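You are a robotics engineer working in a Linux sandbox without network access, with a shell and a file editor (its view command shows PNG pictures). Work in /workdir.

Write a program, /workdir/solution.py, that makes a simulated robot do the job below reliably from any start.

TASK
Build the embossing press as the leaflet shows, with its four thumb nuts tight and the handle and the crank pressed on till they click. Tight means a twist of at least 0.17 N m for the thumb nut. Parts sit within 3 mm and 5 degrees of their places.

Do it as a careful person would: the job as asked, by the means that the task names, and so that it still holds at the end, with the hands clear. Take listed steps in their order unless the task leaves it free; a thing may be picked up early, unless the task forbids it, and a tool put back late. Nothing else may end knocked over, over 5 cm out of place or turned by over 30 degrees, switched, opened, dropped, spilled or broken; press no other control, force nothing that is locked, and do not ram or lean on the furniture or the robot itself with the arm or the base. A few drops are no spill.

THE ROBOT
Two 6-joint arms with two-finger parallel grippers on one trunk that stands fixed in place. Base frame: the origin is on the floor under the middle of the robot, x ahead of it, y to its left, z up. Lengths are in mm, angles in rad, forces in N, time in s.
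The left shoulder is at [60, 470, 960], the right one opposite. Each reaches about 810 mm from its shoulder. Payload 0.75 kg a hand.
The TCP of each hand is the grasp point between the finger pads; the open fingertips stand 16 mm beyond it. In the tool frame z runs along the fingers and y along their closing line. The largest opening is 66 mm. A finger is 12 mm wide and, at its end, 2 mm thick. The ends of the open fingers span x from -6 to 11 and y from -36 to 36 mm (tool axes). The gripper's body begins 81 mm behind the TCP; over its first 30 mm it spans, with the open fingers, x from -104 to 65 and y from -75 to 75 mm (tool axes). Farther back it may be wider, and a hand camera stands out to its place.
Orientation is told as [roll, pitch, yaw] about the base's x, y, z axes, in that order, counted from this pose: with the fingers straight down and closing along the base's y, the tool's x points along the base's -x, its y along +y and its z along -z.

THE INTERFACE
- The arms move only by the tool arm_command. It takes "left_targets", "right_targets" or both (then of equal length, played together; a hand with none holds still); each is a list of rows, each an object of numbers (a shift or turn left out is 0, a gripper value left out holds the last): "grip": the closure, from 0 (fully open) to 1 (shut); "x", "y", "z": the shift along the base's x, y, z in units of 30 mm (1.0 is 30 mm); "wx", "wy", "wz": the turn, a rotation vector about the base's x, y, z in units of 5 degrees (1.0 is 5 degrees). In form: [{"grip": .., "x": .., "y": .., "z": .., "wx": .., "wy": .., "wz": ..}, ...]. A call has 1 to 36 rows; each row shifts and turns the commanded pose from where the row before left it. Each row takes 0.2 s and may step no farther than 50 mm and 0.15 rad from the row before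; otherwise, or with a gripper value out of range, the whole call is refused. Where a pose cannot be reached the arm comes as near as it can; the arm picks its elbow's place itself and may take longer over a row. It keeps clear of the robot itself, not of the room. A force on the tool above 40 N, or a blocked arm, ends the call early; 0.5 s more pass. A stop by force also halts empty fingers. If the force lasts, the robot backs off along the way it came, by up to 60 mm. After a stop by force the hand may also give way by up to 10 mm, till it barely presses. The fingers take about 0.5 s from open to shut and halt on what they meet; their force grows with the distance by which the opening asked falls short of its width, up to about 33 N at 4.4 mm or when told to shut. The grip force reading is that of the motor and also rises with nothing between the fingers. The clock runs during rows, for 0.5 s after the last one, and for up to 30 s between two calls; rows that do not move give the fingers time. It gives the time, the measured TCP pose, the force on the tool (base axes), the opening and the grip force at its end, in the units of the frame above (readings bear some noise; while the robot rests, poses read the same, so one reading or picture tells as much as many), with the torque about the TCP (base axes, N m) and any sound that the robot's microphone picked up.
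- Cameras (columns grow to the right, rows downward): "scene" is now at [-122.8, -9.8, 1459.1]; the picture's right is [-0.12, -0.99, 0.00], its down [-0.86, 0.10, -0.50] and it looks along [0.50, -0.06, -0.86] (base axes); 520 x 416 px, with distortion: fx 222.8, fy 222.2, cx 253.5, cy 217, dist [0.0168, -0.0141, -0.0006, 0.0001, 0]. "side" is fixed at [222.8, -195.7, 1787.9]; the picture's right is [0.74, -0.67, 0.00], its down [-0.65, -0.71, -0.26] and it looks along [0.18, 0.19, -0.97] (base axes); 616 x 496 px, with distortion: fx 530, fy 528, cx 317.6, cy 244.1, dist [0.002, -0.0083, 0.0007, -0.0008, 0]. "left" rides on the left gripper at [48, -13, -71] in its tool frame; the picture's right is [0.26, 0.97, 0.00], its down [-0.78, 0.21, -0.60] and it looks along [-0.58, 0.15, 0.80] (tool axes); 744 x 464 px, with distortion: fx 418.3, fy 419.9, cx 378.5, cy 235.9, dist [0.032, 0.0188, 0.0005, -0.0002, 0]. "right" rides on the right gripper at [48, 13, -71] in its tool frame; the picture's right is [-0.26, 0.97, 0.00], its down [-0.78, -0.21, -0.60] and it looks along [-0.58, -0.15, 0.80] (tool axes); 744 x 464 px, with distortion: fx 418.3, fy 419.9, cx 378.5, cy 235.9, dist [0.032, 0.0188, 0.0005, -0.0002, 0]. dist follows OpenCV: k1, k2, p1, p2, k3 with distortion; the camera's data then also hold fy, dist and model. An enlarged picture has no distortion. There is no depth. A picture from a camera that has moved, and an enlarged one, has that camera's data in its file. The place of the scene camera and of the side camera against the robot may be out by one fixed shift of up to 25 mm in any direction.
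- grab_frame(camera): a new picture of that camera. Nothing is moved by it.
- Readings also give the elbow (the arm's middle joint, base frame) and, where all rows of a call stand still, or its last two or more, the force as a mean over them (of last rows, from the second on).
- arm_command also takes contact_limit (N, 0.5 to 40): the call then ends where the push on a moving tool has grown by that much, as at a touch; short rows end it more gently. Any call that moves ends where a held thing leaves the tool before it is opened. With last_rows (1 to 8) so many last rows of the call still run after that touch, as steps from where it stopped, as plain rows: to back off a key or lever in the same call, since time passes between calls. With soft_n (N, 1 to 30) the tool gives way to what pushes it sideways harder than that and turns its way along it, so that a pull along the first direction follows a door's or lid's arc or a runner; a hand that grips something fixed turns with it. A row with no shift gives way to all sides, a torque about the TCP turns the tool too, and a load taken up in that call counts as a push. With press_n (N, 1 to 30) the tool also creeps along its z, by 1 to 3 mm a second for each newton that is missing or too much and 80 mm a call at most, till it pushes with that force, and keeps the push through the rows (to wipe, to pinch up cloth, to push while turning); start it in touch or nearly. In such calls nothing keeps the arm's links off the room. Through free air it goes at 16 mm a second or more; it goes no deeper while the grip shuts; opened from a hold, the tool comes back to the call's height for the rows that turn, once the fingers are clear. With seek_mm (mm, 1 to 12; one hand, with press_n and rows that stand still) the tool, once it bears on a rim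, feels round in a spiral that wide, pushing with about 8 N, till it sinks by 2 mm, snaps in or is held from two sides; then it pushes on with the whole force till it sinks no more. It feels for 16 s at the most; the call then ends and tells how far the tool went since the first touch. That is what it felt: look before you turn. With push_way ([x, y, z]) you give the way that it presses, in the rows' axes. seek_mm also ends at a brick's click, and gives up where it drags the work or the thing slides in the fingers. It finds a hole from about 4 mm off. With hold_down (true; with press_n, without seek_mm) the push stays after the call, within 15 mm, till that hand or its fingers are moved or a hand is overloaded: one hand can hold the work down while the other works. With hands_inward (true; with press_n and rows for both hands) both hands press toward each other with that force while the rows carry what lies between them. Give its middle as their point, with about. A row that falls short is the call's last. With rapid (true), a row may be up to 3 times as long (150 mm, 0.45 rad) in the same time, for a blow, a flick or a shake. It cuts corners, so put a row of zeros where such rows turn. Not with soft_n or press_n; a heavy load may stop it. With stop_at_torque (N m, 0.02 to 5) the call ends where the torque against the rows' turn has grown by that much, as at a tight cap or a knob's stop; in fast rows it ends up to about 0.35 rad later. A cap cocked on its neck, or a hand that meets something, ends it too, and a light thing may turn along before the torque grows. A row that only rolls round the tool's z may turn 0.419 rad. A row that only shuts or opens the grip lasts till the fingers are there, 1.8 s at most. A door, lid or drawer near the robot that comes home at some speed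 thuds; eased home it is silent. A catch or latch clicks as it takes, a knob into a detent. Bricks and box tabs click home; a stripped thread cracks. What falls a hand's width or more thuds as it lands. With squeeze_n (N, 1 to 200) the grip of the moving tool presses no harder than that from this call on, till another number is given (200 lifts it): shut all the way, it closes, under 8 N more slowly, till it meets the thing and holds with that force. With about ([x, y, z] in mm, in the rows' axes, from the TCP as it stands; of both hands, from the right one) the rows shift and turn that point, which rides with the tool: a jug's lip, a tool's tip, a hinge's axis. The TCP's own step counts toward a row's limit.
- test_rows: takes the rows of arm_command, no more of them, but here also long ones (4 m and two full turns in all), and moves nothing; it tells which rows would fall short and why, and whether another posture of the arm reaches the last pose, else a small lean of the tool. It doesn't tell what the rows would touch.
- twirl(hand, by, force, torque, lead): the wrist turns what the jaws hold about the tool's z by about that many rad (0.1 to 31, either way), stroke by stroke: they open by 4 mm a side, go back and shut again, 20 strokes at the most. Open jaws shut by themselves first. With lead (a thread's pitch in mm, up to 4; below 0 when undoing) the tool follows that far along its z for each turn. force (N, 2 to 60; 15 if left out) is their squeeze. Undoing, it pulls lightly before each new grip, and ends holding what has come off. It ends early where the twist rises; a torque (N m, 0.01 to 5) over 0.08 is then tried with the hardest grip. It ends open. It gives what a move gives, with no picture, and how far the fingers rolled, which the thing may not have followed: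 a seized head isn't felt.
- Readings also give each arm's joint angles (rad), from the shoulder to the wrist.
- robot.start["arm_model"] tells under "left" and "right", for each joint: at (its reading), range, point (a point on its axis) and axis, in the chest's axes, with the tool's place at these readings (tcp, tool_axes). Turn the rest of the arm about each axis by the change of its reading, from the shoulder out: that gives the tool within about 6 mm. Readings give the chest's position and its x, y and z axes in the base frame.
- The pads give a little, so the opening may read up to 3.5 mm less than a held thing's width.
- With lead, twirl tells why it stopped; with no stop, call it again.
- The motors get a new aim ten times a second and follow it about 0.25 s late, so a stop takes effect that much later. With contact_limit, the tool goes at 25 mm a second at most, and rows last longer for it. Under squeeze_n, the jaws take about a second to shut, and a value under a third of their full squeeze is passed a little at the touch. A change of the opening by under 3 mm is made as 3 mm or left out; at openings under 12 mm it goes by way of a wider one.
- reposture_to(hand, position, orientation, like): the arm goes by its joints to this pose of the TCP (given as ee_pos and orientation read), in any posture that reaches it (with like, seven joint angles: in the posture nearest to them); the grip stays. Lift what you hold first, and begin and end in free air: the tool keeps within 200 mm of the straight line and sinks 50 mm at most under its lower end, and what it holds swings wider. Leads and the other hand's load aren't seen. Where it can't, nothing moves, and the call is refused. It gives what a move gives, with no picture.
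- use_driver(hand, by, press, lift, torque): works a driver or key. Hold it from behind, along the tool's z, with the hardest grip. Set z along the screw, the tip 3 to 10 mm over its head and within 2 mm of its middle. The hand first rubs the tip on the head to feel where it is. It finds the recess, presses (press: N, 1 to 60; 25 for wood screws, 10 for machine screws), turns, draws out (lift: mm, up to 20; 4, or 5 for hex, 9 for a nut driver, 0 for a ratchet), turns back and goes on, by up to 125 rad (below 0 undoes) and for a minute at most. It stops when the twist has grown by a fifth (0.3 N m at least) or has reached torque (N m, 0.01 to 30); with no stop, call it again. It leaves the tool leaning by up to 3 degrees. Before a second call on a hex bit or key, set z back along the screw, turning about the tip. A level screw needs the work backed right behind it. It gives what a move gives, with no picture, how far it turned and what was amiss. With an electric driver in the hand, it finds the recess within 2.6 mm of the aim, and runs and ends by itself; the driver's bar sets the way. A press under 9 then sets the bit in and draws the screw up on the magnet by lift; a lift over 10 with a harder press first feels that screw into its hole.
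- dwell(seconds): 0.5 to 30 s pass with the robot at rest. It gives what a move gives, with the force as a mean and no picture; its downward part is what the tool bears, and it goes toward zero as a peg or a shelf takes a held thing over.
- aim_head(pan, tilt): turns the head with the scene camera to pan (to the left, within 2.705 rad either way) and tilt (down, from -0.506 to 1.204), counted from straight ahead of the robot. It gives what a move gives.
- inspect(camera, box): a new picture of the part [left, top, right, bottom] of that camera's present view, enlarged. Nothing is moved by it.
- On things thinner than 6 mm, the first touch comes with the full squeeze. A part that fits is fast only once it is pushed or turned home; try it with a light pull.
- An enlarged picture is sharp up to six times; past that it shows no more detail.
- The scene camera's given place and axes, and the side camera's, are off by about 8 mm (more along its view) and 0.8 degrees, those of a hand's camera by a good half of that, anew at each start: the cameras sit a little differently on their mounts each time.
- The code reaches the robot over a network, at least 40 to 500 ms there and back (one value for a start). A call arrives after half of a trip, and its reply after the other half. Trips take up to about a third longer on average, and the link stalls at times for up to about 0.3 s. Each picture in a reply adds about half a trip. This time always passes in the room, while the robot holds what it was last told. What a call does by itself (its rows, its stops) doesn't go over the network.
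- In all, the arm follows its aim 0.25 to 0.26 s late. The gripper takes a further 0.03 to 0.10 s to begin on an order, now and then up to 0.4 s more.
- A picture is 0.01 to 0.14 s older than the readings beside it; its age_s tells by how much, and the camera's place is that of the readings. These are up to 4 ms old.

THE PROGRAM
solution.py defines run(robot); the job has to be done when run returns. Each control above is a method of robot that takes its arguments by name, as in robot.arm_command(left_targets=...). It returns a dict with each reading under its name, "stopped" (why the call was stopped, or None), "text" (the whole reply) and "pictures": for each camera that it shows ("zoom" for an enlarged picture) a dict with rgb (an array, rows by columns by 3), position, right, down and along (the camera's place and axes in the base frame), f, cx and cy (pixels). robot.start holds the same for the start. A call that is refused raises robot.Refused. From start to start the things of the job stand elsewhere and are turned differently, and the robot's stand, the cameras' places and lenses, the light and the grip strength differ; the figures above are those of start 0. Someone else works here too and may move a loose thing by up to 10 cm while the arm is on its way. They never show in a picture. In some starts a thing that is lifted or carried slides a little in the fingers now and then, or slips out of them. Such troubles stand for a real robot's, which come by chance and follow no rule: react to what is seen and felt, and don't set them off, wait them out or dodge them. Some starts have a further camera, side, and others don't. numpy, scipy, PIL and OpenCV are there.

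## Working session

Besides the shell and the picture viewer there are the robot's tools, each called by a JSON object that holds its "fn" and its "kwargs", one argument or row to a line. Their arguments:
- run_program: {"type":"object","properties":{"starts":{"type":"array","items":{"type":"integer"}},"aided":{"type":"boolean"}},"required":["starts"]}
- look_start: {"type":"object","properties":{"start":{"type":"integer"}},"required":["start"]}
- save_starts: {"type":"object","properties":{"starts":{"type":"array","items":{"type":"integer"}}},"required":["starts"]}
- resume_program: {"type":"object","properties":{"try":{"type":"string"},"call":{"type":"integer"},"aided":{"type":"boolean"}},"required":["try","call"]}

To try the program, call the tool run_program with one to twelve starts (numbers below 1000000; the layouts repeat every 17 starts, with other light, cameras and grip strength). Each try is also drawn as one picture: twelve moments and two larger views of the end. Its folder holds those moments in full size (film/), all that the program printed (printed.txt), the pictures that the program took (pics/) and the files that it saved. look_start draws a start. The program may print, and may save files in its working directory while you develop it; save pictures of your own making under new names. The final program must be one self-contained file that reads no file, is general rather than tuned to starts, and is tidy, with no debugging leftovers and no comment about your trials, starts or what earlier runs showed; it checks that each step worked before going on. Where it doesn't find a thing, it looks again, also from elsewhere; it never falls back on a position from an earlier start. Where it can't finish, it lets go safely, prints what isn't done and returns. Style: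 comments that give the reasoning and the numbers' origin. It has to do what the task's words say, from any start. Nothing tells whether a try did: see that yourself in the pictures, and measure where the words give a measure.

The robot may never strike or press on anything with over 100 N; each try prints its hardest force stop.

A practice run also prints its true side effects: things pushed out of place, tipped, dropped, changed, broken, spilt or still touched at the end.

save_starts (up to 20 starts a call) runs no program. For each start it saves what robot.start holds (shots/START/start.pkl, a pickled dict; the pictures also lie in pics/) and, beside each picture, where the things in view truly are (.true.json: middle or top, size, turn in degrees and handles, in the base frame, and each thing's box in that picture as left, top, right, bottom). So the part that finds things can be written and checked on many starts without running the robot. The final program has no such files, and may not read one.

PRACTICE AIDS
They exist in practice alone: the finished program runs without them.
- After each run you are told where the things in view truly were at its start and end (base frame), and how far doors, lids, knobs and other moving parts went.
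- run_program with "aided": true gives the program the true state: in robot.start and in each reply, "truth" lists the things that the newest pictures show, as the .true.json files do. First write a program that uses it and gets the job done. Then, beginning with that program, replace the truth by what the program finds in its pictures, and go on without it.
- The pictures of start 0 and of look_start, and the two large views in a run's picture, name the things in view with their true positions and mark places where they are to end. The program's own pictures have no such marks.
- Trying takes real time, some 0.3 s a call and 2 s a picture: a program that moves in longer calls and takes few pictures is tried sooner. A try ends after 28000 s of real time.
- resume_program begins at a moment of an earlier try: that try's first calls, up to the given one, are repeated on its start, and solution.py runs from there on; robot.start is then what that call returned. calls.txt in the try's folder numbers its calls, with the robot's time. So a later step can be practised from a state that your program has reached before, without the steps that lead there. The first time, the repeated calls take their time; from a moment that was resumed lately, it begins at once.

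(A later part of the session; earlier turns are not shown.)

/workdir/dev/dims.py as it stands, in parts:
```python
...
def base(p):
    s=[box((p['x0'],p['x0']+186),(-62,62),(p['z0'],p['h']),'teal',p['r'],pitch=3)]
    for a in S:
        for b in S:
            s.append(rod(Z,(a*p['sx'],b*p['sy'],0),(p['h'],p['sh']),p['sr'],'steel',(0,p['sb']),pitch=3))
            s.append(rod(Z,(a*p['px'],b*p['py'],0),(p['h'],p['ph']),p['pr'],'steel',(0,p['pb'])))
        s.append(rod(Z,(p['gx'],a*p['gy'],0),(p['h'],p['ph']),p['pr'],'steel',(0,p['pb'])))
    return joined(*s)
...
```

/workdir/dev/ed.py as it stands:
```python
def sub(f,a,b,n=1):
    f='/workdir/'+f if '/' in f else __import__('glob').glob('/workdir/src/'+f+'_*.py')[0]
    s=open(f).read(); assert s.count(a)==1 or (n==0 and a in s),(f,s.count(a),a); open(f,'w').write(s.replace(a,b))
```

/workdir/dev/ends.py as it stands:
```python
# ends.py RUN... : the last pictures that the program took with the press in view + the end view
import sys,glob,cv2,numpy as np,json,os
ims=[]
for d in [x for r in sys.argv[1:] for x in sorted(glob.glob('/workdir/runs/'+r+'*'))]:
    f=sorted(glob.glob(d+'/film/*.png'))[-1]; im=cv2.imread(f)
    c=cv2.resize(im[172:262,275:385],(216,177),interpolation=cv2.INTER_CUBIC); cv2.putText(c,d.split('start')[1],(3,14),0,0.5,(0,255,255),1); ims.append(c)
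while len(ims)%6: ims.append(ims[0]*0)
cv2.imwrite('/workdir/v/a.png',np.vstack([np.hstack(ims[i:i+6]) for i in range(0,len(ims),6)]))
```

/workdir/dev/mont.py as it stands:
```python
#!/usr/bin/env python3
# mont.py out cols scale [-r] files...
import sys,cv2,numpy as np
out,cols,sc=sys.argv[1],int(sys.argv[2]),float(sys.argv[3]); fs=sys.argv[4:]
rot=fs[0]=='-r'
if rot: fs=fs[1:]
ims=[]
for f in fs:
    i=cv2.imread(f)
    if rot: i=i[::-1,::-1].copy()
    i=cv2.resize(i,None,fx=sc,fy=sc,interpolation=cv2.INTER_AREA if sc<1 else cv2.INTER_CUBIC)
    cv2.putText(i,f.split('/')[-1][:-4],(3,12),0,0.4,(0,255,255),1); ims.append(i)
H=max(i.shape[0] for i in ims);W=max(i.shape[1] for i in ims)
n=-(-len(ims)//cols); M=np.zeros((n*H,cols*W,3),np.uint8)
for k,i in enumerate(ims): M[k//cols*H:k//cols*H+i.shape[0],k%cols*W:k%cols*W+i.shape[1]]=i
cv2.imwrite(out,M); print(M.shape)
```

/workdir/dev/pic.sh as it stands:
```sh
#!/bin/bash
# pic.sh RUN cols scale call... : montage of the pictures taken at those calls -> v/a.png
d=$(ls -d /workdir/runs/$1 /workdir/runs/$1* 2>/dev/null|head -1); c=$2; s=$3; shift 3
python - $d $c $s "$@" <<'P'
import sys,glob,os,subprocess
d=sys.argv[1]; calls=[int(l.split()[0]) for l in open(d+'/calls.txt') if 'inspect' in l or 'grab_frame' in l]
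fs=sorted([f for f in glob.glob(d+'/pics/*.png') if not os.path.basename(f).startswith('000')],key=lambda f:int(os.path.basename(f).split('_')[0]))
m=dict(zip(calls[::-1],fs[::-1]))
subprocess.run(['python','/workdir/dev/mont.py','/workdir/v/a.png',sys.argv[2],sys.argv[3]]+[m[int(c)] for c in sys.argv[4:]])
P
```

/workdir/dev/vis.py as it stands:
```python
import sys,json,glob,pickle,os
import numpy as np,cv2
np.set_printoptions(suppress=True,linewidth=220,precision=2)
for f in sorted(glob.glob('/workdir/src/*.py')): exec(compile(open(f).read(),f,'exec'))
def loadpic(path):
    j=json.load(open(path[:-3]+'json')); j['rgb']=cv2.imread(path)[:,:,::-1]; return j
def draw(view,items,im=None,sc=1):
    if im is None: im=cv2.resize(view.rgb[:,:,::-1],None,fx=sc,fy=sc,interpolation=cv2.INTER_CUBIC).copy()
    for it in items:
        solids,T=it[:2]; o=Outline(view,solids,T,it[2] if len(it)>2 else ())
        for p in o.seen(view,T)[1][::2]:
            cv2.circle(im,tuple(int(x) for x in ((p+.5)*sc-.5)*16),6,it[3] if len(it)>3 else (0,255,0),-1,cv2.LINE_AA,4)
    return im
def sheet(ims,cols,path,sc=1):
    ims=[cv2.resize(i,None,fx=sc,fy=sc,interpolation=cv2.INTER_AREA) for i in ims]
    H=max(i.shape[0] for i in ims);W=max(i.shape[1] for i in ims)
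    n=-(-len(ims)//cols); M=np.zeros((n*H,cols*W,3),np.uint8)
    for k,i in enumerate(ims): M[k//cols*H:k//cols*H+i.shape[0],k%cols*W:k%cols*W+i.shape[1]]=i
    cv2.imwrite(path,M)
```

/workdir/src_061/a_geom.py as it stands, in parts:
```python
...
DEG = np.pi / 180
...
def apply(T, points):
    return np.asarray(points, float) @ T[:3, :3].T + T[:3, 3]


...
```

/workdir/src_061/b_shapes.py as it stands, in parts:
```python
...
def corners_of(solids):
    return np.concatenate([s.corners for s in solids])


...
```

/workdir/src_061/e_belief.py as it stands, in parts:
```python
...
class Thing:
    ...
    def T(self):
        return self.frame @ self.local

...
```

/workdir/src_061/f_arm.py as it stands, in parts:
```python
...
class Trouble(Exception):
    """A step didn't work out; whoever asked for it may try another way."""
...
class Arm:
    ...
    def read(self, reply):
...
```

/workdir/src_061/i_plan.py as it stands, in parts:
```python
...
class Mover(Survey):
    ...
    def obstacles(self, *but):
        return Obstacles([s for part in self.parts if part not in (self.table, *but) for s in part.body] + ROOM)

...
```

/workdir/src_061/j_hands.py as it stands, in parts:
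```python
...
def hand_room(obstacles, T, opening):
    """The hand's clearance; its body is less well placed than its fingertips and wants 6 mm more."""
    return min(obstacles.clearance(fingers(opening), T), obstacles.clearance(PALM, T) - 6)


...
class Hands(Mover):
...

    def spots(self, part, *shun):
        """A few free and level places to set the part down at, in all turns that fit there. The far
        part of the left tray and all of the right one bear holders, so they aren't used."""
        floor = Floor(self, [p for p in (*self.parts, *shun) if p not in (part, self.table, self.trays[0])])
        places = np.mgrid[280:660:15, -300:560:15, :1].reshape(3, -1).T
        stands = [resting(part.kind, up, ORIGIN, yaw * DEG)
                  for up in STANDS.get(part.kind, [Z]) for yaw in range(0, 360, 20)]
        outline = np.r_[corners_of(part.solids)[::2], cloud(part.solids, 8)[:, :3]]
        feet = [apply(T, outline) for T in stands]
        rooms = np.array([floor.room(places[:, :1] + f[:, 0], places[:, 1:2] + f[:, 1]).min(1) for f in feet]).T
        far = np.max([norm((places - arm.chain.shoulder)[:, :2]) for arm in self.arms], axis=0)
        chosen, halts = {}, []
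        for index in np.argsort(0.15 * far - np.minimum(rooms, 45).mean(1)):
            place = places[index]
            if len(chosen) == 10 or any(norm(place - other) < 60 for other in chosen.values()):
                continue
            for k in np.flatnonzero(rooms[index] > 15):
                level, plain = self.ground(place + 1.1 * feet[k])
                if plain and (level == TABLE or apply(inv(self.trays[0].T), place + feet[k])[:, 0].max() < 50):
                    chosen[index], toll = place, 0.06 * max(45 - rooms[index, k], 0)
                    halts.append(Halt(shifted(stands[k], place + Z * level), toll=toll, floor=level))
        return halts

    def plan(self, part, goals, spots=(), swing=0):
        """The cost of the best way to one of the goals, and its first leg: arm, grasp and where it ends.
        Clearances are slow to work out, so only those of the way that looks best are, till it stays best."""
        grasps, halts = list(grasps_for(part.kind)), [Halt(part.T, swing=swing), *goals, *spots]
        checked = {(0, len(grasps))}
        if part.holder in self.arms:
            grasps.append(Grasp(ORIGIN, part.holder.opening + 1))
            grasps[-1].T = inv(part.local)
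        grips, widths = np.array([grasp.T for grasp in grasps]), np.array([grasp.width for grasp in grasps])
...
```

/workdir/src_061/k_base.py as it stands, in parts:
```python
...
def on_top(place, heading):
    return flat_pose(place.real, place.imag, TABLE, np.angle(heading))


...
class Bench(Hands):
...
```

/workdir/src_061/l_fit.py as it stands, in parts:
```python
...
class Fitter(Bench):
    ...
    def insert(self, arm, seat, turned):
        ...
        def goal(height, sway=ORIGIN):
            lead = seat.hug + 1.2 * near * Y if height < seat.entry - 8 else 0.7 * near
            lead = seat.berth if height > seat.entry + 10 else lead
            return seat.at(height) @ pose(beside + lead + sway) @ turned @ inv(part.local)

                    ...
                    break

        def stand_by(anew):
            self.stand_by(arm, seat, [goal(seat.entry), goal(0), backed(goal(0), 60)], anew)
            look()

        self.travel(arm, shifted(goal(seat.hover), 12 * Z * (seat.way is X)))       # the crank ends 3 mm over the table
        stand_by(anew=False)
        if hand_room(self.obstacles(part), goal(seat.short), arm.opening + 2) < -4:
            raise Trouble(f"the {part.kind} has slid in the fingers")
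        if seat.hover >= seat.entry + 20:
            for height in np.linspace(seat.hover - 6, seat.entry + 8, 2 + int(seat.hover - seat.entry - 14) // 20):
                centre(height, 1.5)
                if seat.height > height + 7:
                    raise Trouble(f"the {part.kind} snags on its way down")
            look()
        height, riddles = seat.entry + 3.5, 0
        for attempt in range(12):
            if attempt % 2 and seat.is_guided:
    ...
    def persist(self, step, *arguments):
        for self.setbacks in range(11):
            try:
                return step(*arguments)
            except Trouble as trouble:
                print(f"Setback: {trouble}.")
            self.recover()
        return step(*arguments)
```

```bash
cd /workdir; cat dev/ed.py; cat > /tmp/x79c.py <<'E'
import inspect,textwrap
BX,BY,BA=map(float,os.environ.get('B','433,6,-137.5').split(','))
def set_base(s): s.base.local=on_top(BX+1j*BY,np.exp(1j*BA*DEG))
Bench.set_base=set_base
src=open('/workdir/src/j_hands.py').read(); a=src.index('    def spots('); b=src.index('    def plan(')
def fetch(self,parts,goals):
    part=parts[0]
    for W in (0.15,0.35,0.6,1.5):
        exec(textwrap.dedent(src[a:b]).replace('0.15 * far','%f * far'%W),globals()); Hands.spots=spots
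        sp=self.spots(part); t=time.time(); r=self.plan(part,goals,sp)
        print('W',W,'%.1f'%r[0],r[1] and r[1].name,r[3] and r[3].T[:3,3],'%.0fs'%(time.time()-t))
        by={}
        for s in sp: by.setdefault(tuple((apply(s.T,corners_of(part.solids))[:,:2].min(0)/2+apply(s.T,corners_of(part.solids))[:,:2].max(0)/2).round()),[]).append(s)
        print('   ',*['%s%d%s'%(np.array(k),len(v),sum(np.isfinite(s.costs).sum(1) for s in v)) for k,v in by.items()])
    sys.exit()
Hands.fetch=fetch
E
ONLY=crank,base OMP_NUM_THREADS=1 X=/tmp/x79c.py python dev/mock.py 11 | tail -40
```

```text
def sub(f,a,b,n=1):
    f='/workdir/'+f if '/' in f else __import__('glob').glob('/workdir/src/'+f+'_*.py')[0]
    s=open(f).read(); assert s.count(a)==1 or (n==0 and a in s),(f,s.count(a),a); open(f,'w').write(s.replace(a,b))
## 11 0s cpu 33s sim AT [433.   6.] -138              ^^^^^^^^^^^^^^^^^^^^^^^^^^^^^^^^^^^^^^^^^^^^^^^^^^^^^^^^^^^^^^^^^^^^^^^^^^^^^^^^^^^^^
  File "/workdir/dev/mock.py", line 53, in persist
    r=step(*a)
  File "/workdir/src/m_job.py", line 127, in snap_on
    self.mount(seat)
    ~~~~~~~~~~^^^^^^
  File "/workdir/dev/mock.py", line 72, in mount
    if seat.kind in os.environ['ONLY'].split(','): return _m(self,seat)
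                                                          ~~^^^^^^^^^^^
  File "/workdir/src/l_fit.py", line 205, in mount
    arm, halt = self.fetch(parts, goals)
                ~~~~~~~~~~^^^^^^^^^^^^^^
  File "<string>", line 9, in fetch
TypeError: slice indices must be integers or None or have an __index__ method
```

```bash
cd /workdir; sed -i 's/; a=src.index/; A_=src.index/; s/; b=src.index/; B_=src.index/; s/src\[a:b\]/src[A_:B_]/' /tmp/x79c.py
ONLY=crank,base OMP_NUM_THREADS=1 X=/tmp/x79c.py python dev/mock.py 11 | tail -40
```

```text
W 0.15 inf None None 12s
    [535. -90.]54[ 127 3601] [625.   0.]54[111 111] [580. -45.]54[ 136 1344] [430. 180.]26[3682   25] [625.  60.]54[674   0] [580. 105.]2[180   0] [ 475. -135.]54[ 122 6417] [ 595. -105.]54[   0 2088] [490. 195.]54[7031    0] [640. -60.]54[  0 438]
W 0.35 52.1 left [388. 132. 748.] 10s
    [565. -60.]54[ 137 1999] [610.   0.]54[238 238] [ 520. -105.]54[ 108 4571] [430. 180.]26[3682   25] [385. 105.]3[263  62] [ 460. -135.]54[ 221 6704] [ 400. -135.]41[ 606 5906] [610.  60.]54[942   0] [625. -60.]54[  0 674] [ 580. -120.]54[   0 2847]
W 0.6 47.0 left [442. 159. 749.] 4s
    [385.  90.]1[79  7] [610.   0.]54[238 238] [535. -75.]54[ 240 3177] [ 385. -120.]10[ 213 1541] [ 490. -120.]54[ 161 5756] [430. 180.]26[3682   25] [550. -15.]8[200 257] [595. -60.]54[  18 1274] [610.  60.]54[942   0] [565. 105.]2[211   0]
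W 1.5 63.7 left [442. 144. 749.] 10s
    [385.  90.]1[79  7] [ 385. -105.]1[ 2 84] [490. -60.]2[ 84 266] [550. -15.]8[200 257] [ 445. -105.]3[ 66 490] [610.   0.]54[238 238] [550. -75.]54[ 133 2747] [ 385. -165.]5[ 43 811] [ 505. -120.]54[  89 5396] [430. 165.]24[3417   66]
```

```bash
cd /workdir; python - <<'E'
exec(open('dev/ed.py').read())
sub('l','''        if hand_room(self.obstacles(part), goal(seat.short), arm.opening + 2) < -4:
            raise Trouble(f"the {part.kind} has slid in the fingers")
''','''        # The hand's model is on the large side, so a tighter place is tried with each setback.
        if hand_room(self.obstacles(part), goal(seat.short), arm.opening + 2) < -4 - min(self.setbacks, 8):
            raise Trouble(f"the hand has no room, as it holds the {part.kind} now")
''')
sub('l','range(11)','range(15)')
sub('j','''        for index in np.argsort(0.15 * far - np.minimum(rooms, 45).mean(1)):
''','''        # How much both arms' reach counts against room is varied after a setback, so that other places come up.
        for index in np.argsort((0.15 + 0.2 * (self.setbacks % 3)) * far - np.minimum(rooms, 45).mean(1)):
''')
E
cat dev/build.py; cat src/h_survey.py
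```

```text
import sys,glob,re
# build.py [file.py | NAME=value ...] : src/*.py (+ extras) -> solution.py
open('/workdir/solution.py','w').write('def run(robot):\n    raise RuntimeError("build failed")\n')
s=''.join(open(f).read() for f in sorted(glob.glob('/workdir/src/*.py')))
for f in sys.argv[1:]: s+='\n\n'+(f+'\n' if '=' in f else open(f).read())
compile(s,'built','exec'); open('/workdir/solution.py','w').write(s); print(s.count('\n'),'lines')


# ----------------------------------------------------------------------------------------------
# Finding things whose place isn't known: colour patches suggest places, the outline in colour
# picks the likely turns, and the edges decide.
# ----------------------------------------------------------------------------------------------

# The colour by which a kind is spotted, and about how wide (mm) that patch is.
MARKS = {"base": ("teal", 130), "tray": ("wood", 250), "frame": ("teal", 40), "guard": ("red", 35),
         "bridge": ("teal", 65), "feed plate": ("white", 50), "brass roller": ("brass", 35),
         "steel roller": ("white", 16), "crank": ("red", 18), "block": ("bronze", 32), "nut": ("yellow", 23),
         "handle": ("black", 24), "pad": ("black", 24)}
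RAISED = {"bridge": 9, "steel roller": 1, "brass roller": 1}      # by their holders on the tray
WORKPLACE = np.array([(x, y, TABLE) for x in (220, 830) for y in (-640, 600)])     # as far as the arms reach


class Survey(Sight):
    def __init__(self, robot):
        super().__init__(robot)
        self.head = self.base = self.table = None
        self.trays = []
        self.heap = None        # the things that a fallen part may lie on, while it is looked for there

    def on_table(self, points, margin=0.0):
        inside = ((points[..., :2] > WORKPLACE[0, :2]) & (points[..., :2] < WORKPLACE[-1, :2])).all(-1)
        return inside if self.table is None else inside & (apply(inv(self.table.T), points)[..., 0] > margin)

    def ground(self, points):
        """The height of what lies under these points, and whether that is one plain surface."""
        for tray_ in self.trays:
            local = apply(inv(tray_.T), points)[:, :2]
            beyond = (np.abs(local) - (155, 130)).max(1)
            if beyond.min() < 3:
                plain = beyond.max() < -6 and all(norm(local - s.middle[:2]).min() > 15 for s in tray_.solids[5:])
                return TABLE + TRAY_FLOOR * (beyond < 0).mean(), plain
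        return TABLE, True

    def leeway(self, solids, T, across, yaw):
        """The doubt about a shape that lies at about T. One end may lie on a tray's rim, 10 mm over the table."""
        if self.heap:
            return spread(across, 4, 7, yaw)
        corners = apply(T, corners_of(solids))
        level, plain = self.ground(corners)
        if plain or solids[0].colour == "wood":
            return spread(across, 0.3, 0.2, yaw)
        return spread(across, 3, (TABLE + 10 - level) / norm(corners - corners.mean(0)).max() / DEG, yaw)

    def search(self, view, kind, count, rests=1, thing=None):
        """Poses at which the view shows a thing of this kind that isn't known yet, with scores up to 2."""
        view.T = view.camera.T
        colour, width = MARKS[kind]
        riders = [part for part in self.parts if thing and part.holder is thing]
        solids = SHAPES[kind] + [s for part in riders for s in placed(part.solids, part.local)]
        screens = self.in_front(view, thing)
        colours = Colours(view, screens, self.heap)
        floor = view.on_level(np.mgrid[:view.size[0], :view.size[1]].T, TABLE + 10)
        scale = view.f / norm(floor[view.size[1] // 2, view.size[0] // 2] - view.eye)
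        mark = corners_of([s for s in solids if s.colour == colour])
        reach = int(0.8 * scale * norm(mark - mark.mean(0)).max())
        found = []
        for pixel in colours.patches(colour, width * scale, self.on_table(floor, -10), count + 4):
            guesses = []
            level = self.ground(floor[None, pixel[1], pixel[0]])[0]
            level += RAISED.get(kind, 0) * (level > TABLE)
            for up in RESTS.get(kind, [Z])[:rests]:
                period = 360 / len(LIKE.get(kind, [0])) if abs(up[2]) == 1 else 360
                for yaw in np.arange(0, period, 30 if period < 90 else 7.5) * DEG:
                    T = resting(kind, up, Z * level, yaw)
                    spot = apply(T, mark.mean(0))
                    guesses.append(colours.match(solids, shifted(T, view.on_level(pixel, spot[2]) - spot), reach))
            guesses.sort(key=lambda guess: -guess[0])
            guesses = [guess for guess in guesses[:40] if guess[0] > max(0.38, guesses[0][0] - 0.15)]
            if self.heap:
                guesses = [colours.match(solids, P, 8) for _, T in guesses[:25] for P in self.heaped(view, solids, T)]
            if guesses:
                near = near_sight(view, screens, apply(guesses[0][1], corners_of(solids)))
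                guesses.sort(key=lambda guess: -guess[0] - 2 * rough_fit(view, solids, guess[1], near, 6)[2])
                best = guesses[:15 if self.heap else 2 + rests]
                found.append(max((self.weigh(view, colours, solids, T, near) for _, T in best), key=lambda f: f[0]))
        return found

    def heaped(self, view, solids, T):
        """Poses on the line of sight to T in which the shape, level or tipped, just bears on other things."""
        middle = apply(T, middle_of(solids))
        places = middle + np.arange(0, 130, 4)[:, None] * unit(view.eye - middle)
        if any(self.heap.clearance(solids, shifted(T, place - middle)) < 1 for place in places[1::2]):
            for tip in [ORIGIN] + [rot(Z * angle * DEG) @ X * 17 * DEG for angle in range(0, 360, 45)]:
                poses, room = [pose(place, rot(tip)) @ shifted(T, -middle) for place in places], 0
                for P in poses:
                    room, before = room - 4 if room > 8 else self.heap.clearance(solids, P), room
                    if before < -1 <= room:
                        yield P

    def weigh(self, view, colours, solids, T, screens):
        """Fit a guess to the edges, and score it by edges and colours."""
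        doubt = self.leeway(solids, T, 5, 3) + self.belief.doubt(Thing(None, T), view.camera)
        fit = locate(view, solids, T, doubt, screens, 6)
        return fit.quality + colours.match(solids, fit.T)[0], fit.T, T

    def best_found(self, views, kind, count, rests=1, thing=None):
        """Of what the views show, the best few that don't overlap: each with its view, fit and guess."""
        def distinct(A, B):
            return (norm(A[:3, 3] - B[:3, 3]) > 0.8 * MARKS[kind][1]
                    or gap(SHAPES[kind], A, cloud(placed(SHAPES[kind], B), 3)) > 3)

        found = [(score, view, T, guess) for view in views
                 for score, T, guess in self.search(view, kind, count, rests, thing)]
        chosen = []
        for score, view, T, guess in sorted(found, key=lambda f: -f[0]):
            if score > (1.25 if kind in ("nut", "feed plate") else 1.1) and all(distinct(T, c[1]) for c in chosen):
                chosen.append((view, T, guess))
        return chosen[:count]

    def adopt(self, thing, view, T, guess):
        """Take a found pose for the thing, and learn from the view about both the thing and the camera."""
        doubt = self.leeway(thing.solids, guess, 60, 20)
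        self.belief.put(thing, guess, doubt)
        doubt = self.belief.doubt(thing, view.camera)
        fit = refine(view, thing.solids, T, guess, doubt, self.screens(view, thing), spread(1, 1, 1, 1))
        fit.T = view.camera.T @ inv(view.T) @ fit.T
        self.belief.learn(thing, view.camera, fit)
        return thing

    def new_part(self, kind, T=np.eye(4), cov=np.eye(6)):
        self.parts.append(self.belief.add(Thing(kind, T), cov))
        return self.parts[-1]

    def of_kind(self, kind):
        return [part for part in self.parts if part.kind == kind]

    def take_stock(self, views, wanted, rests=1):
        """Find the wanted things that aren't known yet."""
        for kind, count in wanted.items():
            missing = count - len(self.of_kind(kind))
            if missing > 0:
                for found in self.best_found(views, kind, missing, max(rests, 2 * (kind == "handle"))):
                    self.adopt(self.new_part(kind), *found)

    def furniture(self, tiles, wide):
        """Find the two trays, and from them the table's near edge and the leaflet behind them."""
        self.take_stock(tiles, {"tray": 2})
        self.trays = sorted(self.of_kind("tray"), key=lambda t: -t.T[1, 3])
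        if len(self.trays) < 2:
            raise Trouble("the trays aren't both in sight")
        for tray_ in self.trays:
            tray_.local = flat_pose(*tray_.T[:3, 3], wrap(yaw_of(tray_.T), np.pi))
        self.trays[0].kind = "small parts' tray"
        self.trays[0].solids = SHAPES[self.trays[0].kind]
        between = pose(np.mean([t.T[:3, 3] for t in self.trays], axis=0))
        self.table = self.new_part("table", shifted(between, -X * 205), spread(12, 0.01, 0.01, 1))
        self.see(tiles[1:2], self.table)
        self.see([wide], self.new_part("leaflet", shifted(between, X * 220), spread(25, 0.1, 0.1, 4)))
```

```bash
cd /workdir; python - <<'E'
exec(open('dev/ed.py').read())
sub('l','min(self.setbacks, 8)','min(self.setbacks, 5)')
E
python dev/build.py; awk 'length>120' solution.py; diff solution.py final_061.py; (OMP_NUM_THREADS=1 python dev/mock.py 5 | cut -c1-60 &  OMP_NUM_THREADS=1 python dev/mock.py 7 | cut -c1-60; wait); cp solution.py final_062.py; cp -r src src_062
```

```text
2774 lines
1946,1947c1946
<         # How much both arms' reach counts against room is varied after a setback, so that other places come up.
<         for index in np.argsort((0.15 + 0.2 * (self.setbacks % 3)) * far - np.minimum(rooms, 45).mean(1)):
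---
>         for index in np.argsort(0.15 * far - np.minimum(rooms, 45).mean(1)):
2453,2455c2452,2453
<         # The hand's model is on the large side, so a tighter place is tried with each setback.
<         if hand_room(self.obstacles(part), goal(seat.short), arm.opening + 2) < -4 - min(self.setbacks, 5):
<             raise Trouble(f"the hand has no room, as it holds the {part.kind} now")
---
>         if hand_room(self.obstacles(part), goal(seat.short), arm.opening + 2) < -4:
>             raise Trouble(f"the {part.kind} has slid in the fingers")
2552c2550
<         for self.setbacks in range(15):
---
>         for self.setbacks in range(11):
## 7 44s cpu 1622s sim bas:R30 bas:L15 bas:R0 AT [417. -22.]
## 5 70s cpu 1596s sim blo:L0>[295. 165.] bas:L0 bas:R15 AT 
```

{"fn": "run_program", "kwargs": {
  "starts": [96,56,57,58,59,61]
}}

```text
start 96: the program ran to its end; ended at 3596 s after 2360 calls; force stops 0; side effects: none; picture: runs/062_start96/film.png
truly, at the start (base frame, mm): press base middle [502.0, -18.0, 795.0], turned 122.0 degrees; side frame middle [653.0, 342.0, 782.0], turned -90.0 degrees; side frame middle [653.0, 284.0, 782.0], turned -90.0 degrees; bronze bearing block middle [567.0, 343.0, 760.0], turned -90.0 degrees; bronze bearing block middle [543.0, 283.0, 760.0], turned 2.0 degrees; bronze bearing block middle [567.0, 219.0, 760.0], turned -90.0 degrees; bronze bearing block middle [578.0, 166.0, 760.0], turned -57.0 degrees; pressure pad middle [501.0, 343.0, 751.0], turned -90.0 degrees; pressure pad middle [501.0, 281.0, 751.0], turned -90.0 degrees; plain steel roller middle [676.0, -335.0, 762.0], turned 0.0 degrees; ribbed brass roller middle [620.0, -326.0, 762.0], turned 0.0 degrees; feed plate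 middle [406.0, -273.0, 764.0], turned 28.0 degrees; feed plate middle [440.0, -475.0, 760.0], turned -4.0 degrees; gear guard middle [653.0, 220.0, 784.0], turned -90.0 degrees; top bridge middle [541.0, -330.0, 759.0], turned -90.0 degrees; thumb nut middle [439.0, 343.0, 753.0], turned -90.0 degrees
truly, at the end (base frame, mm): press base middle [451.0, 5.0, 795.0], turned -146.0 degrees; side frame middle [499.0, 37.0, 792.0], turned -146.0 degrees; side frame middle [389.0, -38.0, 792.0], turned -146.0 degrees; bronze bearing block middle [500.0, 37.0, 776.0], turned -146.0 degrees; bronze bearing block middle [499.0, 38.0, 804.0], turned -146.0 degrees; bronze bearing block middle [388.0, -39.0, 776.0], turned -146.0 degrees; bronze bearing block middle [388.0, -38.0, 804.0], turned -146.0 degrees; pressure pad middle [389.0, -38.0, 823.0], turned -146.0 degrees; pressure pad middle [499.0, 37.0, 823.0], turned 34.0 degrees; plain steel roller middle [441.0, -3.0, 784.0], turned 124.0 degrees; ribbed brass roller middle [448.0, 3.0, 812.0], turned 124.0 degrees; feed plate middle [466.0, -33.0, 776.0], turned 34.0 degrees; feed plate middle [422.0, 32.0, 776.0], turned 35.0 degrees; gear guard middle [516.0, 49.0, 794.0], turned -146.0 degrees; top bridge middle [443.0, -1.0, 833.0], turned -146.0 degrees; thumb nut middle [484.0, 58.0, 844.0], turned -134.0 degrees
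Next: the base.
Next: the side frames.
Next: the steel roller with its blocks.
Next: the brass roller with its blocks.
Next: the pads.
Next: the guard and the feed plates.
Setback: the left arm doesn't reach.
Setback: the left arm doesn't reach.
Setback: the left arm doesn't reach.
Setback: the left arm doesn't reach.
Next: the bridge.
Setback: stopped in row 13 (right hand): the held thing left the tool; the commanded pose is now the measured one.
Next: the thumb nuts.
Next: the crank.
Setback: the left arm doesn't reach.
Setback: the left arm doesn't reach.
Setback: the left arm doesn't reach.
Setback: the left arm doesn't reach.
Setback: the left arm doesn't reach.
Setback: the left arm doesn't reach.
Setback: the left arm doesn't reach.
Setback: the left arm doesn't reach.
Setback: the left arm doesn't reach.
Setback: the left arm doesn't reach.
Next: the handle.
Setback: there is no way to take the handle.
Setback: there is no way to take the handle.
Setback: there is no way to take the handle.
Setback: there is no way to take the handle.
Setback: there is no way to take the handle.
The press is built.

start 56: the program ran to its end; ended at 2320 s after 1490 calls; force stops 0; side effects: none; picture: runs/062_start56/film.png
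truly, at the start (base frame, mm): press base middle [394.0, -17.0, 795.0], turned -8.0 degrees; side frame middle [550.0, 349.0, 782.0], turned -91.0 degrees; side frame middle [549.0, 291.0, 782.0], turned -91.0 degrees; bronze bearing block middle [464.0, 352.0, 760.0], turned -91.0 degrees; bronze bearing block middle [462.0, 290.0, 760.0], turned -91.0 degrees; bronze bearing block middle [451.0, 225.0, 760.0], turned -146.0 degrees; bronze bearing block middle [465.0, 93.0, 754.0], turned -102.0 degrees; pressure pad middle [394.0, 343.0, 751.0], turned -162.0 degrees; pressure pad middle [397.0, 292.0, 751.0], turned -91.0 degrees; plain steel roller middle [579.0, -353.0, 762.0], turned -1.0 degrees; ribbed brass roller middle [523.0, -343.0, 762.0], turned -1.0 degrees; feed plate middle [350.0, -284.0, 766.0], turned -91.0 degrees; feed plate middle [308.0, -407.0, 764.0], turned 57.0 degrees; gear guard middle [547.0, 227.0, 784.0], turned -91.0 degrees; top bridge middle [443.0, -346.0, 759.0], turned -91.0 degrees; thumb nut middle [336.0, 355.0, 753.0], turned -91.0 degrees
truly, at the end (base frame, mm): press base middle [349.0, 8.0, 795.0], turned -115.0 degrees; side frame middle [374.0, 60.0, 792.0], turned 65.0 degrees; side frame middle [318.0, -61.0, 792.0], turned -115.0 degrees; bronze bearing block middle [317.0, -61.0, 804.0], turned 65.0 degrees; bronze bearing block middle [374.0, 61.0, 804.0], turned 65.0 degrees; bronze bearing block middle [374.0, 61.0, 776.0], turned 65.0 degrees; bronze bearing block middle [319.0, -60.0, 776.0], turned -115.0 degrees; pressure pad middle [318.0, -60.0, 823.0], turned -115.0 degrees; pressure pad middle [374.0, 61.0, 823.0], turned 66.0 degrees; plain steel roller middle [344.0, -3.0, 784.0], turned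 -25.0 degrees; ribbed brass roller middle [347.0, 5.0, 812.0], turned -25.0 degrees; feed plate middle [310.0, 17.0, 776.0], turned -115.0 degrees; feed plate middle [381.0, -17.0, 776.0], turned -114.0 degrees; gear guard middle [382.0, 79.0, 794.0], turned -115.0 degrees; top bridge middle [345.0, -1.0, 833.0], turned 65.0 degrees; thumb nut middle [349.0, 71.0, 844.0], turned 155.0 degrees
Next: the base.
Setback: the block isn't where it should be.
Setback: stopped in row 7 (right hand): the held thing left the tool; the commanded pose is now the measured one.
Next: the side frames.
Setback: the frame isn't where it should be.
Setback: the frame isn't where it should be.
Next: the steel roller with its blocks.
Next: the brass roller with its blocks.
Next: the pads.
Next: the guard and the feed plates.
Next: the bridge.
Next: the thumb nuts.
Next: the crank.
Next: the handle.
The press is built.

start 57: the program ran to its end; ended at 2502 s after 1723 calls; force stops 0; side effects: none; picture: runs/062_start57/film.png
truly, at the start (base frame, mm): press base middle [480.0, -58.0, 795.0], turned -125.0 degrees; side frame middle [602.0, 352.0, 782.0], turned -88.0 degrees; side frame middle [605.0, 294.0, 782.0], turned -88.0 degrees; bronze bearing block middle [516.0, 350.0, 760.0], turned -88.0 degrees; bronze bearing block middle [519.0, 288.0, 760.0], turned -88.0 degrees; bronze bearing block middle [516.0, 242.0, 760.0], turned -56.0 degrees; bronze bearing block middle [443.0, 98.0, 754.0], turned -55.0 degrees; pressure pad middle [450.0, 347.0, 751.0], turned -88.0 degrees; pressure pad middle [453.0, 285.0, 751.0], turned -88.0 degrees; plain steel roller middle [627.0, -332.0, 762.0], turned 3.0 degrees; ribbed brass roller middle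 [571.0, -325.0, 762.0], turned 3.0 degrees; feed plate middle [395.0, -277.0, 766.0], turned -87.0 degrees; feed plate middle [401.0, -400.0, 766.0], turned -87.0 degrees; gear guard middle [607.0, 230.0, 784.0], turned -88.0 degrees; top bridge middle [492.0, -334.0, 759.0], turned -87.0 degrees; thumb nut middle [388.0, 345.0, 753.0], turned -88.0 degrees
truly, at the end (base frame, mm): press base middle [415.0, 0.0, 795.0], turned -136.0 degrees; side frame middle [360.0, -52.0, 792.0], turned -136.0 degrees; side frame middle [456.0, 39.0, 792.0], turned -136.0 degrees; bronze bearing block middle [361.0, -52.0, 776.0], turned -136.0 degrees; bronze bearing block middle [360.0, -52.0, 804.0], turned -136.0 degrees; bronze bearing block middle [457.0, 40.0, 804.0], turned -136.0 degrees; bronze bearing block middle [457.0, 39.0, 776.0], turned 44.0 degrees; pressure pad middle [457.0, 39.0, 823.0], turned -136.0 degrees; pressure pad middle [360.0, -52.0, 823.0], turned -136.0 degrees; plain steel roller middle [406.0, -10.0, 784.0], turned 134.0 degrees; ribbed brass roller middle [411.0, -3.0, 812.0], turned -46.0 degrees; feed plate middle [435.0, -34.0, 776.0], turned 44.0 degrees; feed plate middle [381.0, 22.0, 776.0], turned 44.0 degrees; gear guard middle [472.0, 54.0, 794.0], turned -137.0 degrees; top bridge middle [409.0, -6.0, 833.0], turned 43.0 degrees; thumb nut middle [438.0, 58.0, 844.0], turned 145.0 degrees
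Next: the base.
Next: the side frames.
Next: the steel roller with its blocks.
Setback: stopped in row 1 (left hand): the held thing left the tool; the commanded pose is now the measured one.
Next: the brass roller with its blocks.
Next: the pads.
Next: the guard and the feed plates.
Next: the bridge.
Next: the thumb nuts.
Next: the crank.
Next: the handle.
Setback: the left arm doesn't reach.
The press is built.

start 58: the program ran to its end; ended at 2719 s after 1489 calls; force stops 0; side effects: none; picture: runs/062_start58/film.png
truly, at the start (base frame, mm): press base middle [458.0, -17.0, 795.0], turned 39.0 degrees; side frame middle [607.0, 334.0, 782.0], turned -90.0 degrees; side frame middle [607.0, 276.0, 782.0], turned -90.0 degrees; bronze bearing block middle [521.0, 335.0, 760.0], turned -90.0 degrees; bronze bearing block middle [510.0, 261.0, 760.0], turned -135.0 degrees; bronze bearing block middle [521.0, 211.0, 760.0], turned -90.0 degrees; bronze bearing block middle [521.0, 149.0, 760.0], turned -90.0 degrees; pressure pad middle [455.0, 335.0, 751.0], turned -90.0 degrees; pressure pad middle [455.0, 273.0, 751.0], turned -90.0 degrees; plain steel roller middle [630.0, -314.0, 762.0], turned 1.0 degrees; ribbed brass roller middle [574.0, -306.0, 762.0], turned 1.0 degrees; feed plate middle [400.0, -252.0, 766.0], turned -89.0 degrees; feed plate middle [379.0, -391.0, 764.0], turned 159.0 degrees; gear guard middle [607.0, 212.0, 784.0], turned -90.0 degrees; top bridge middle [495.0, -312.0, 759.0], turned -89.0 degrees; thumb nut middle [398.0, 314.0, 753.0], turned 96.0 degrees
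truly, at the end (base frame, mm): press base middle [414.0, 2.0, 795.0], turned -121.0 degrees; side frame middle [375.0, -63.0, 792.0], turned -121.0 degrees; side frame middle [445.0, 51.0, 792.0], turned -121.0 degrees; bronze bearing block middle [376.0, -64.0, 776.0], turned -121.0 degrees; bronze bearing block middle [445.0, 51.0, 804.0], turned -121.0 degrees; bronze bearing block middle [375.0, -63.0, 804.0], turned -121.0 degrees; bronze bearing block middle [445.0, 51.0, 776.0], turned -121.0 degrees; pressure pad middle [445.0, 51.0, 823.0], turned -121.0 degrees; pressure pad middle [375.0, -63.0, 823.0], turned -121.0 degrees; plain steel roller middle [408.0, -9.0, 784.0], turned 149.0 degrees; ribbed brass roller middle [412.0, -1.0, 812.0], turned -31.0 degrees; feed plate middle [376.0, 14.0, 776.0], turned 59.0 degrees; feed plate middle [443.0, -27.0, 776.0], turned 59.0 degrees; gear guard middle [455.0, 69.0, 794.0], turned -122.0 degrees; top bridge middle [409.0, -6.0, 833.0], turned -121.0 degrees; thumb nut middle [398.0, -76.0, 844.0], turned 89.0 degrees
Next: the base.
Next: the side frames.
Next: the steel roller with its blocks.
Next: the brass roller with its blocks.
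Next: the pads.
Next: the guard and the feed plates.
Next: the bridge.
Next: the thumb nuts.
Setback: stopped in row 2 (left hand): the held thing left the tool; the commanded pose is now the measured one.
Setback: the left arm has left its way.
Next: the crank.
Next: the handle.
Setback: the fingers missed the handle.
The press is built.

start 59: the program ran to its end; ended at 3080 s after 1535 calls; force stops 0; side effects: none; picture: runs/062_start59/film.png
truly, at the start (base frame, mm): press base middle [480.0, -20.0, 795.0], turned -90.0 degrees; side frame middle [553.0, 342.0, 782.0], turned -90.0 degrees; side frame middle [553.0, 284.0, 782.0], turned -90.0 degrees; bronze bearing block middle [451.0, 353.0, 760.0], turned -33.0 degrees; bronze bearing block middle [457.0, 298.0, 760.0], turned 160.0 degrees; bronze bearing block middle [467.0, 219.0, 760.0], turned -90.0 degrees; bronze bearing block middle [375.0, 19.0, 754.0], turned 99.0 degrees; pressure pad middle [401.0, 343.0, 751.0], turned -90.0 degrees; pressure pad middle [401.0, 281.0, 751.0], turned -90.0 degrees; plain steel roller middle [577.0, -345.0, 762.0], turned -1.0 degrees; ribbed brass roller middle [521.0, -334.0, 762.0], turned -1.0 degrees; feed plate middle [349.0, -273.0, 766.0], turned -91.0 degrees; feed plate middle [282.0, -414.0, 760.0], turned 77.0 degrees; gear guard middle [553.0, 220.0, 784.0], turned -90.0 degrees; top bridge middle [442.0, -337.0, 759.0], turned -91.0 degrees; thumb nut middle [339.0, 343.0, 753.0], turned -90.0 degrees
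truly, at the end (base frame, mm): press base middle [373.0, 2.0, 795.0], turned -122.0 degrees; side frame middle [332.0, -61.0, 792.0], turned -122.0 degrees; side frame middle [403.0, 51.0, 792.0], turned -122.0 degrees; bronze bearing block middle [333.0, -61.0, 804.0], turned -122.0 degrees; bronze bearing block middle [403.0, 52.0, 804.0], turned -122.0 degrees; bronze bearing block middle [332.0, -62.0, 776.0], turned -122.0 degrees; bronze bearing block middle [404.0, 51.0, 776.0], turned -122.0 degrees; pressure pad middle [403.0, 51.0, 823.0], turned -122.0 degrees; pressure pad middle [333.0, -61.0, 823.0], turned -122.0 degrees; plain steel roller middle [366.0, -8.0, 784.0], turned -32.0 degrees; ribbed brass roller middle [369.0, -1.0, 812.0], turned 148.0 degrees; feed plate middle [335.0, 15.0, 776.0], turned -122.0 degrees; feed plate middle [401.0, -26.0, 776.0], turned 58.0 degrees; gear guard middle [414.0, 69.0, 794.0], turned -122.0 degrees; top bridge middle [368.0, -6.0, 833.0], turned 58.0 degrees; thumb nut middle [311.0, -48.0, 844.0], turned 112.0 degrees
Next: the base.
Next: the side frames.
Next: the steel roller with its blocks.
Next: the brass roller with its blocks.
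Next: the pads.
Next: the guard and the feed plates.
Setback: the feed plate doesn't sit.
Next: the bridge.
Next: the thumb nuts.
Next: the crank.
Setback: the right arm has no free way.
Next: the handle.
The press is built.

start 61: the program ran to its end; ended at 2694 s after 1401 calls; force stops 0; side effects: none; picture: runs/062_start61/film.png
truly, at the start (base frame, mm): press base middle [440.0, -60.0, 795.0], turned 71.0 degrees; side frame middle [553.0, 342.0, 782.0], turned -90.0 degrees; side frame middle [553.0, 284.0, 782.0], turned -90.0 degrees; bronze bearing block middle [467.0, 343.0, 760.0], turned -90.0 degrees; bronze bearing block middle [467.0, 281.0, 760.0], turned -90.0 degrees; bronze bearing block middle [467.0, 219.0, 760.0], turned -90.0 degrees; bronze bearing block middle [467.0, 157.0, 760.0], turned -90.0 degrees; pressure pad middle [401.0, 343.0, 751.0], turned -90.0 degrees; pressure pad middle [401.0, 281.0, 751.0], turned -90.0 degrees; plain steel roller middle [573.0, -329.0, 762.0], turned 4.0 degrees; ribbed brass roller middle [517.0, -323.0, 762.0], turned 4.0 degrees; feed plate middle [307.0, -344.0, 764.0], turned 45.0 degrees; feed plate middle [410.0, -486.0, 764.0], turned -108.0 degrees; gear guard middle [553.0, 220.0, 784.0], turned -90.0 degrees; top bridge middle [438.0, -333.0, 759.0], turned -86.0 degrees; thumb nut middle [333.0, 361.0, 753.0], turned -38.0 degrees
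truly, at the end (base frame, mm): press base middle [342.0, 13.0, 795.0], turned -110.0 degrees; side frame middle [361.0, 68.0, 792.0], turned 70.0 degrees; side frame middle [315.0, -56.0, 792.0], turned 70.0 degrees; bronze bearing block middle [315.0, -56.0, 776.0], turned 70.0 degrees; bronze bearing block middle [361.0, 68.0, 804.0], turned 70.0 degrees; bronze bearing block middle [314.0, -57.0, 804.0], turned -111.0 degrees; bronze bearing block middle [361.0, 68.0, 776.0], turned 70.0 degrees; pressure pad middle [315.0, -56.0, 823.0], turned 69.0 degrees; pressure pad middle [361.0, 68.0, 823.0], turned -111.0 degrees; plain steel roller middle [337.0, 2.0, 784.0], turned -20.0 degrees; ribbed brass roller middle [339.0, 10.0, 812.0], turned -20.0 degrees; feed plate middle [302.0, 18.0, 776.0], turned 69.0 degrees; feed plate middle [375.0, -9.0, 776.0], turned 70.0 degrees; gear guard middle [369.0, 87.0, 794.0], turned -110.0 degrees; top bridge middle [337.0, 4.0, 833.0], turned 70.0 degrees; thumb nut middle [337.0, 76.0, 844.0], turned -62.0 degrees
Next: the base.
Next: the side frames.
Next: the steel roller with its blocks.
Next: the brass roller with its blocks.
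Next: the pads.
Next: the guard and the feed plates.
Next: the bridge.
Next: the thumb nuts.
Next: the crank.
Next: the handle.
The press is built.
```

```bash
cd /workdir; python dev/ends.py 062
```

```text
(no output)
```

View /workdir/v/a.png

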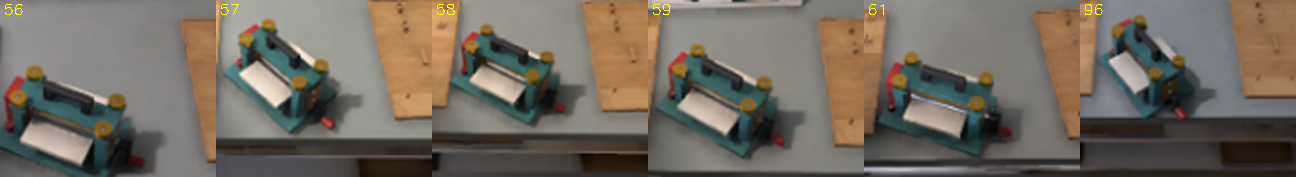

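```bash
cd /workdir; python - <<'E'
L=[l.split() for l in open('runs/062_start96/calls.txt') if l[0].isdigit()]
t0=0;out=[]
for l in L:
    n,t=int(l[0]),float(l[1]); d=t-t0;t0=t
    if n>1480:
        out.append({'arm_command':'a','inspect':'[%d]'%n,'reposture_to':'R'}.get(l[3],l[3])+('(%.0f)'%d if d>4 else ''))
print(''.join(out))
E
```

```text
aaaaaaa[1488]aaaaaaaa[1497]aaaaaaaaa[1507]aaaaaaa[1515]aaaaaaaaa[1525]aaaaaaa[1533]aaaaaaaaa[1543]aaaaaaaaaa[1554]aaaaaa[1561]aaaaaaa[1569]aaaaaaaaaaa[1581]aaaaaaa[1589]aaaaaaaaaaa[1601]aaaaaaaaaaaaaa[1616]aaaaaaaaaa[1627]aaaaaaaaaaaa[1640]aaaaaaaaaaaaaaaaaaaaaaaaaa[1667]aaaaaaaaaaa[1679]aaaaaaaaaaaaaaaaa[1697][1698]aR[1701]aaaaaa[1708]a(5)a(8)a(8)aa(5)[1714][1715]aa[1718][1719]aa[1722][1723]aaaaa[1729][1730]a(10)aa(4)a(6)[1735][1736]aaaaaa(5)aaa(6)[1746]aaaaaa(5)aaa(6)[1756]aaaa(5)aaa(6)[1764]aaaaaaa(5)aaa(6)[1775]aaaaaaa(5)aaa(6)[1786]aaaaaaaaaaaaaaaaa(6)[1804]aaaaaaaaaaaaaa(5)[1819]aaaaaaaaaaaaaa[1834][1835]a(10)a[1838]aaaaa[1844]a(8)[1846]aaaaaaa[1854]a(8)a[1857]aaaaaaaa[1866]a(8)aa(8)aRa(6)[1873][1874]aa[1877]aa(8)[1880]aaaaaaaaa[1890]a[1892]aaaaa[1898]a(8)a[1901][1902]aa[1905]aa(8)[1908]aaaaaaa[1916]a[1918]aaaa[1923]a(8)a[1926][1927]aa[1930]aa(7)[1933]aaaaaaa[1941]a[1943]aaaaa[1949]aa[1952]aa[1955]aaaaaaa[1963]a[1965]aaaaaaa[1973]a(8)a[1976][1977]aa[1980]aa(8)[1983]aaaaaaa[1991]a[1993]aaaaa[1999]aa[2002]aa[2005]aaaaaaa[2013]a[2015]aaaaa[2021]a(8)a[2024][2025]aa[2028]aa(7)[2031]aaaaaaa[2039]a[2041]aaaaa[2047]a(8)a[2050][2051]aa[2054]aa(7)[2057]aaaaaaa[2065]a[2067]aaaaa[2073]a(8)a[2076][2077]aa[2080]aa(8)[2083]aaaaaaa[2091]a[2093]aaaaa[2099]aa[2102]aa(9)a[2106]aaaaaaa[2114]a(5)a(8)a[2118]aaaaa[2124]a(9)aa(5)[2128][2129]aa[2132][2133]a[2135][2136]aa[2139][2140]aaaaa[2146][2147]a(9)aa(5)[2151]aaaaaaaaaaaaRa[2166]aaaaaaaaaaaaaaaaa(7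)R[2185]aaaaa(5)aaaaaaaaaaRa[2203][2204]a(6)[2206]aaaaa(5)aaaaaaaaa[2221][2222]a(6)[2224]aaaaa(5)aaaaaaaaa[2239][2240][2241]a(5)[2243]a[2245]aaaaa(5)aaaaaaaaa[2260][2261]a(6)[2263]aRaaaa(5)aaaaaaaaa[2279][2280][2281]a(4)[2283]a(5)[2285]aaaaaaa[2293]a[2295]aaaaaaa[2303]a(7)[2305]aaaaa[2311]a(5)aaa(5)[2316][2317]aaa[2321][2322]a[2324][2325]aa[2328][2329]aaaaa[2335][2336]a(5)aRa(7)[2341]aaaaaaaaaaaaaaaaaR
```

```bash
cd /workdir; dev/pic.sh 062_start96 4 0.42 1857 1866 1873 1874 1898 1901 1902 1905 2118 2124 2128 2129
```

```text
(582, 1248, 3)
```

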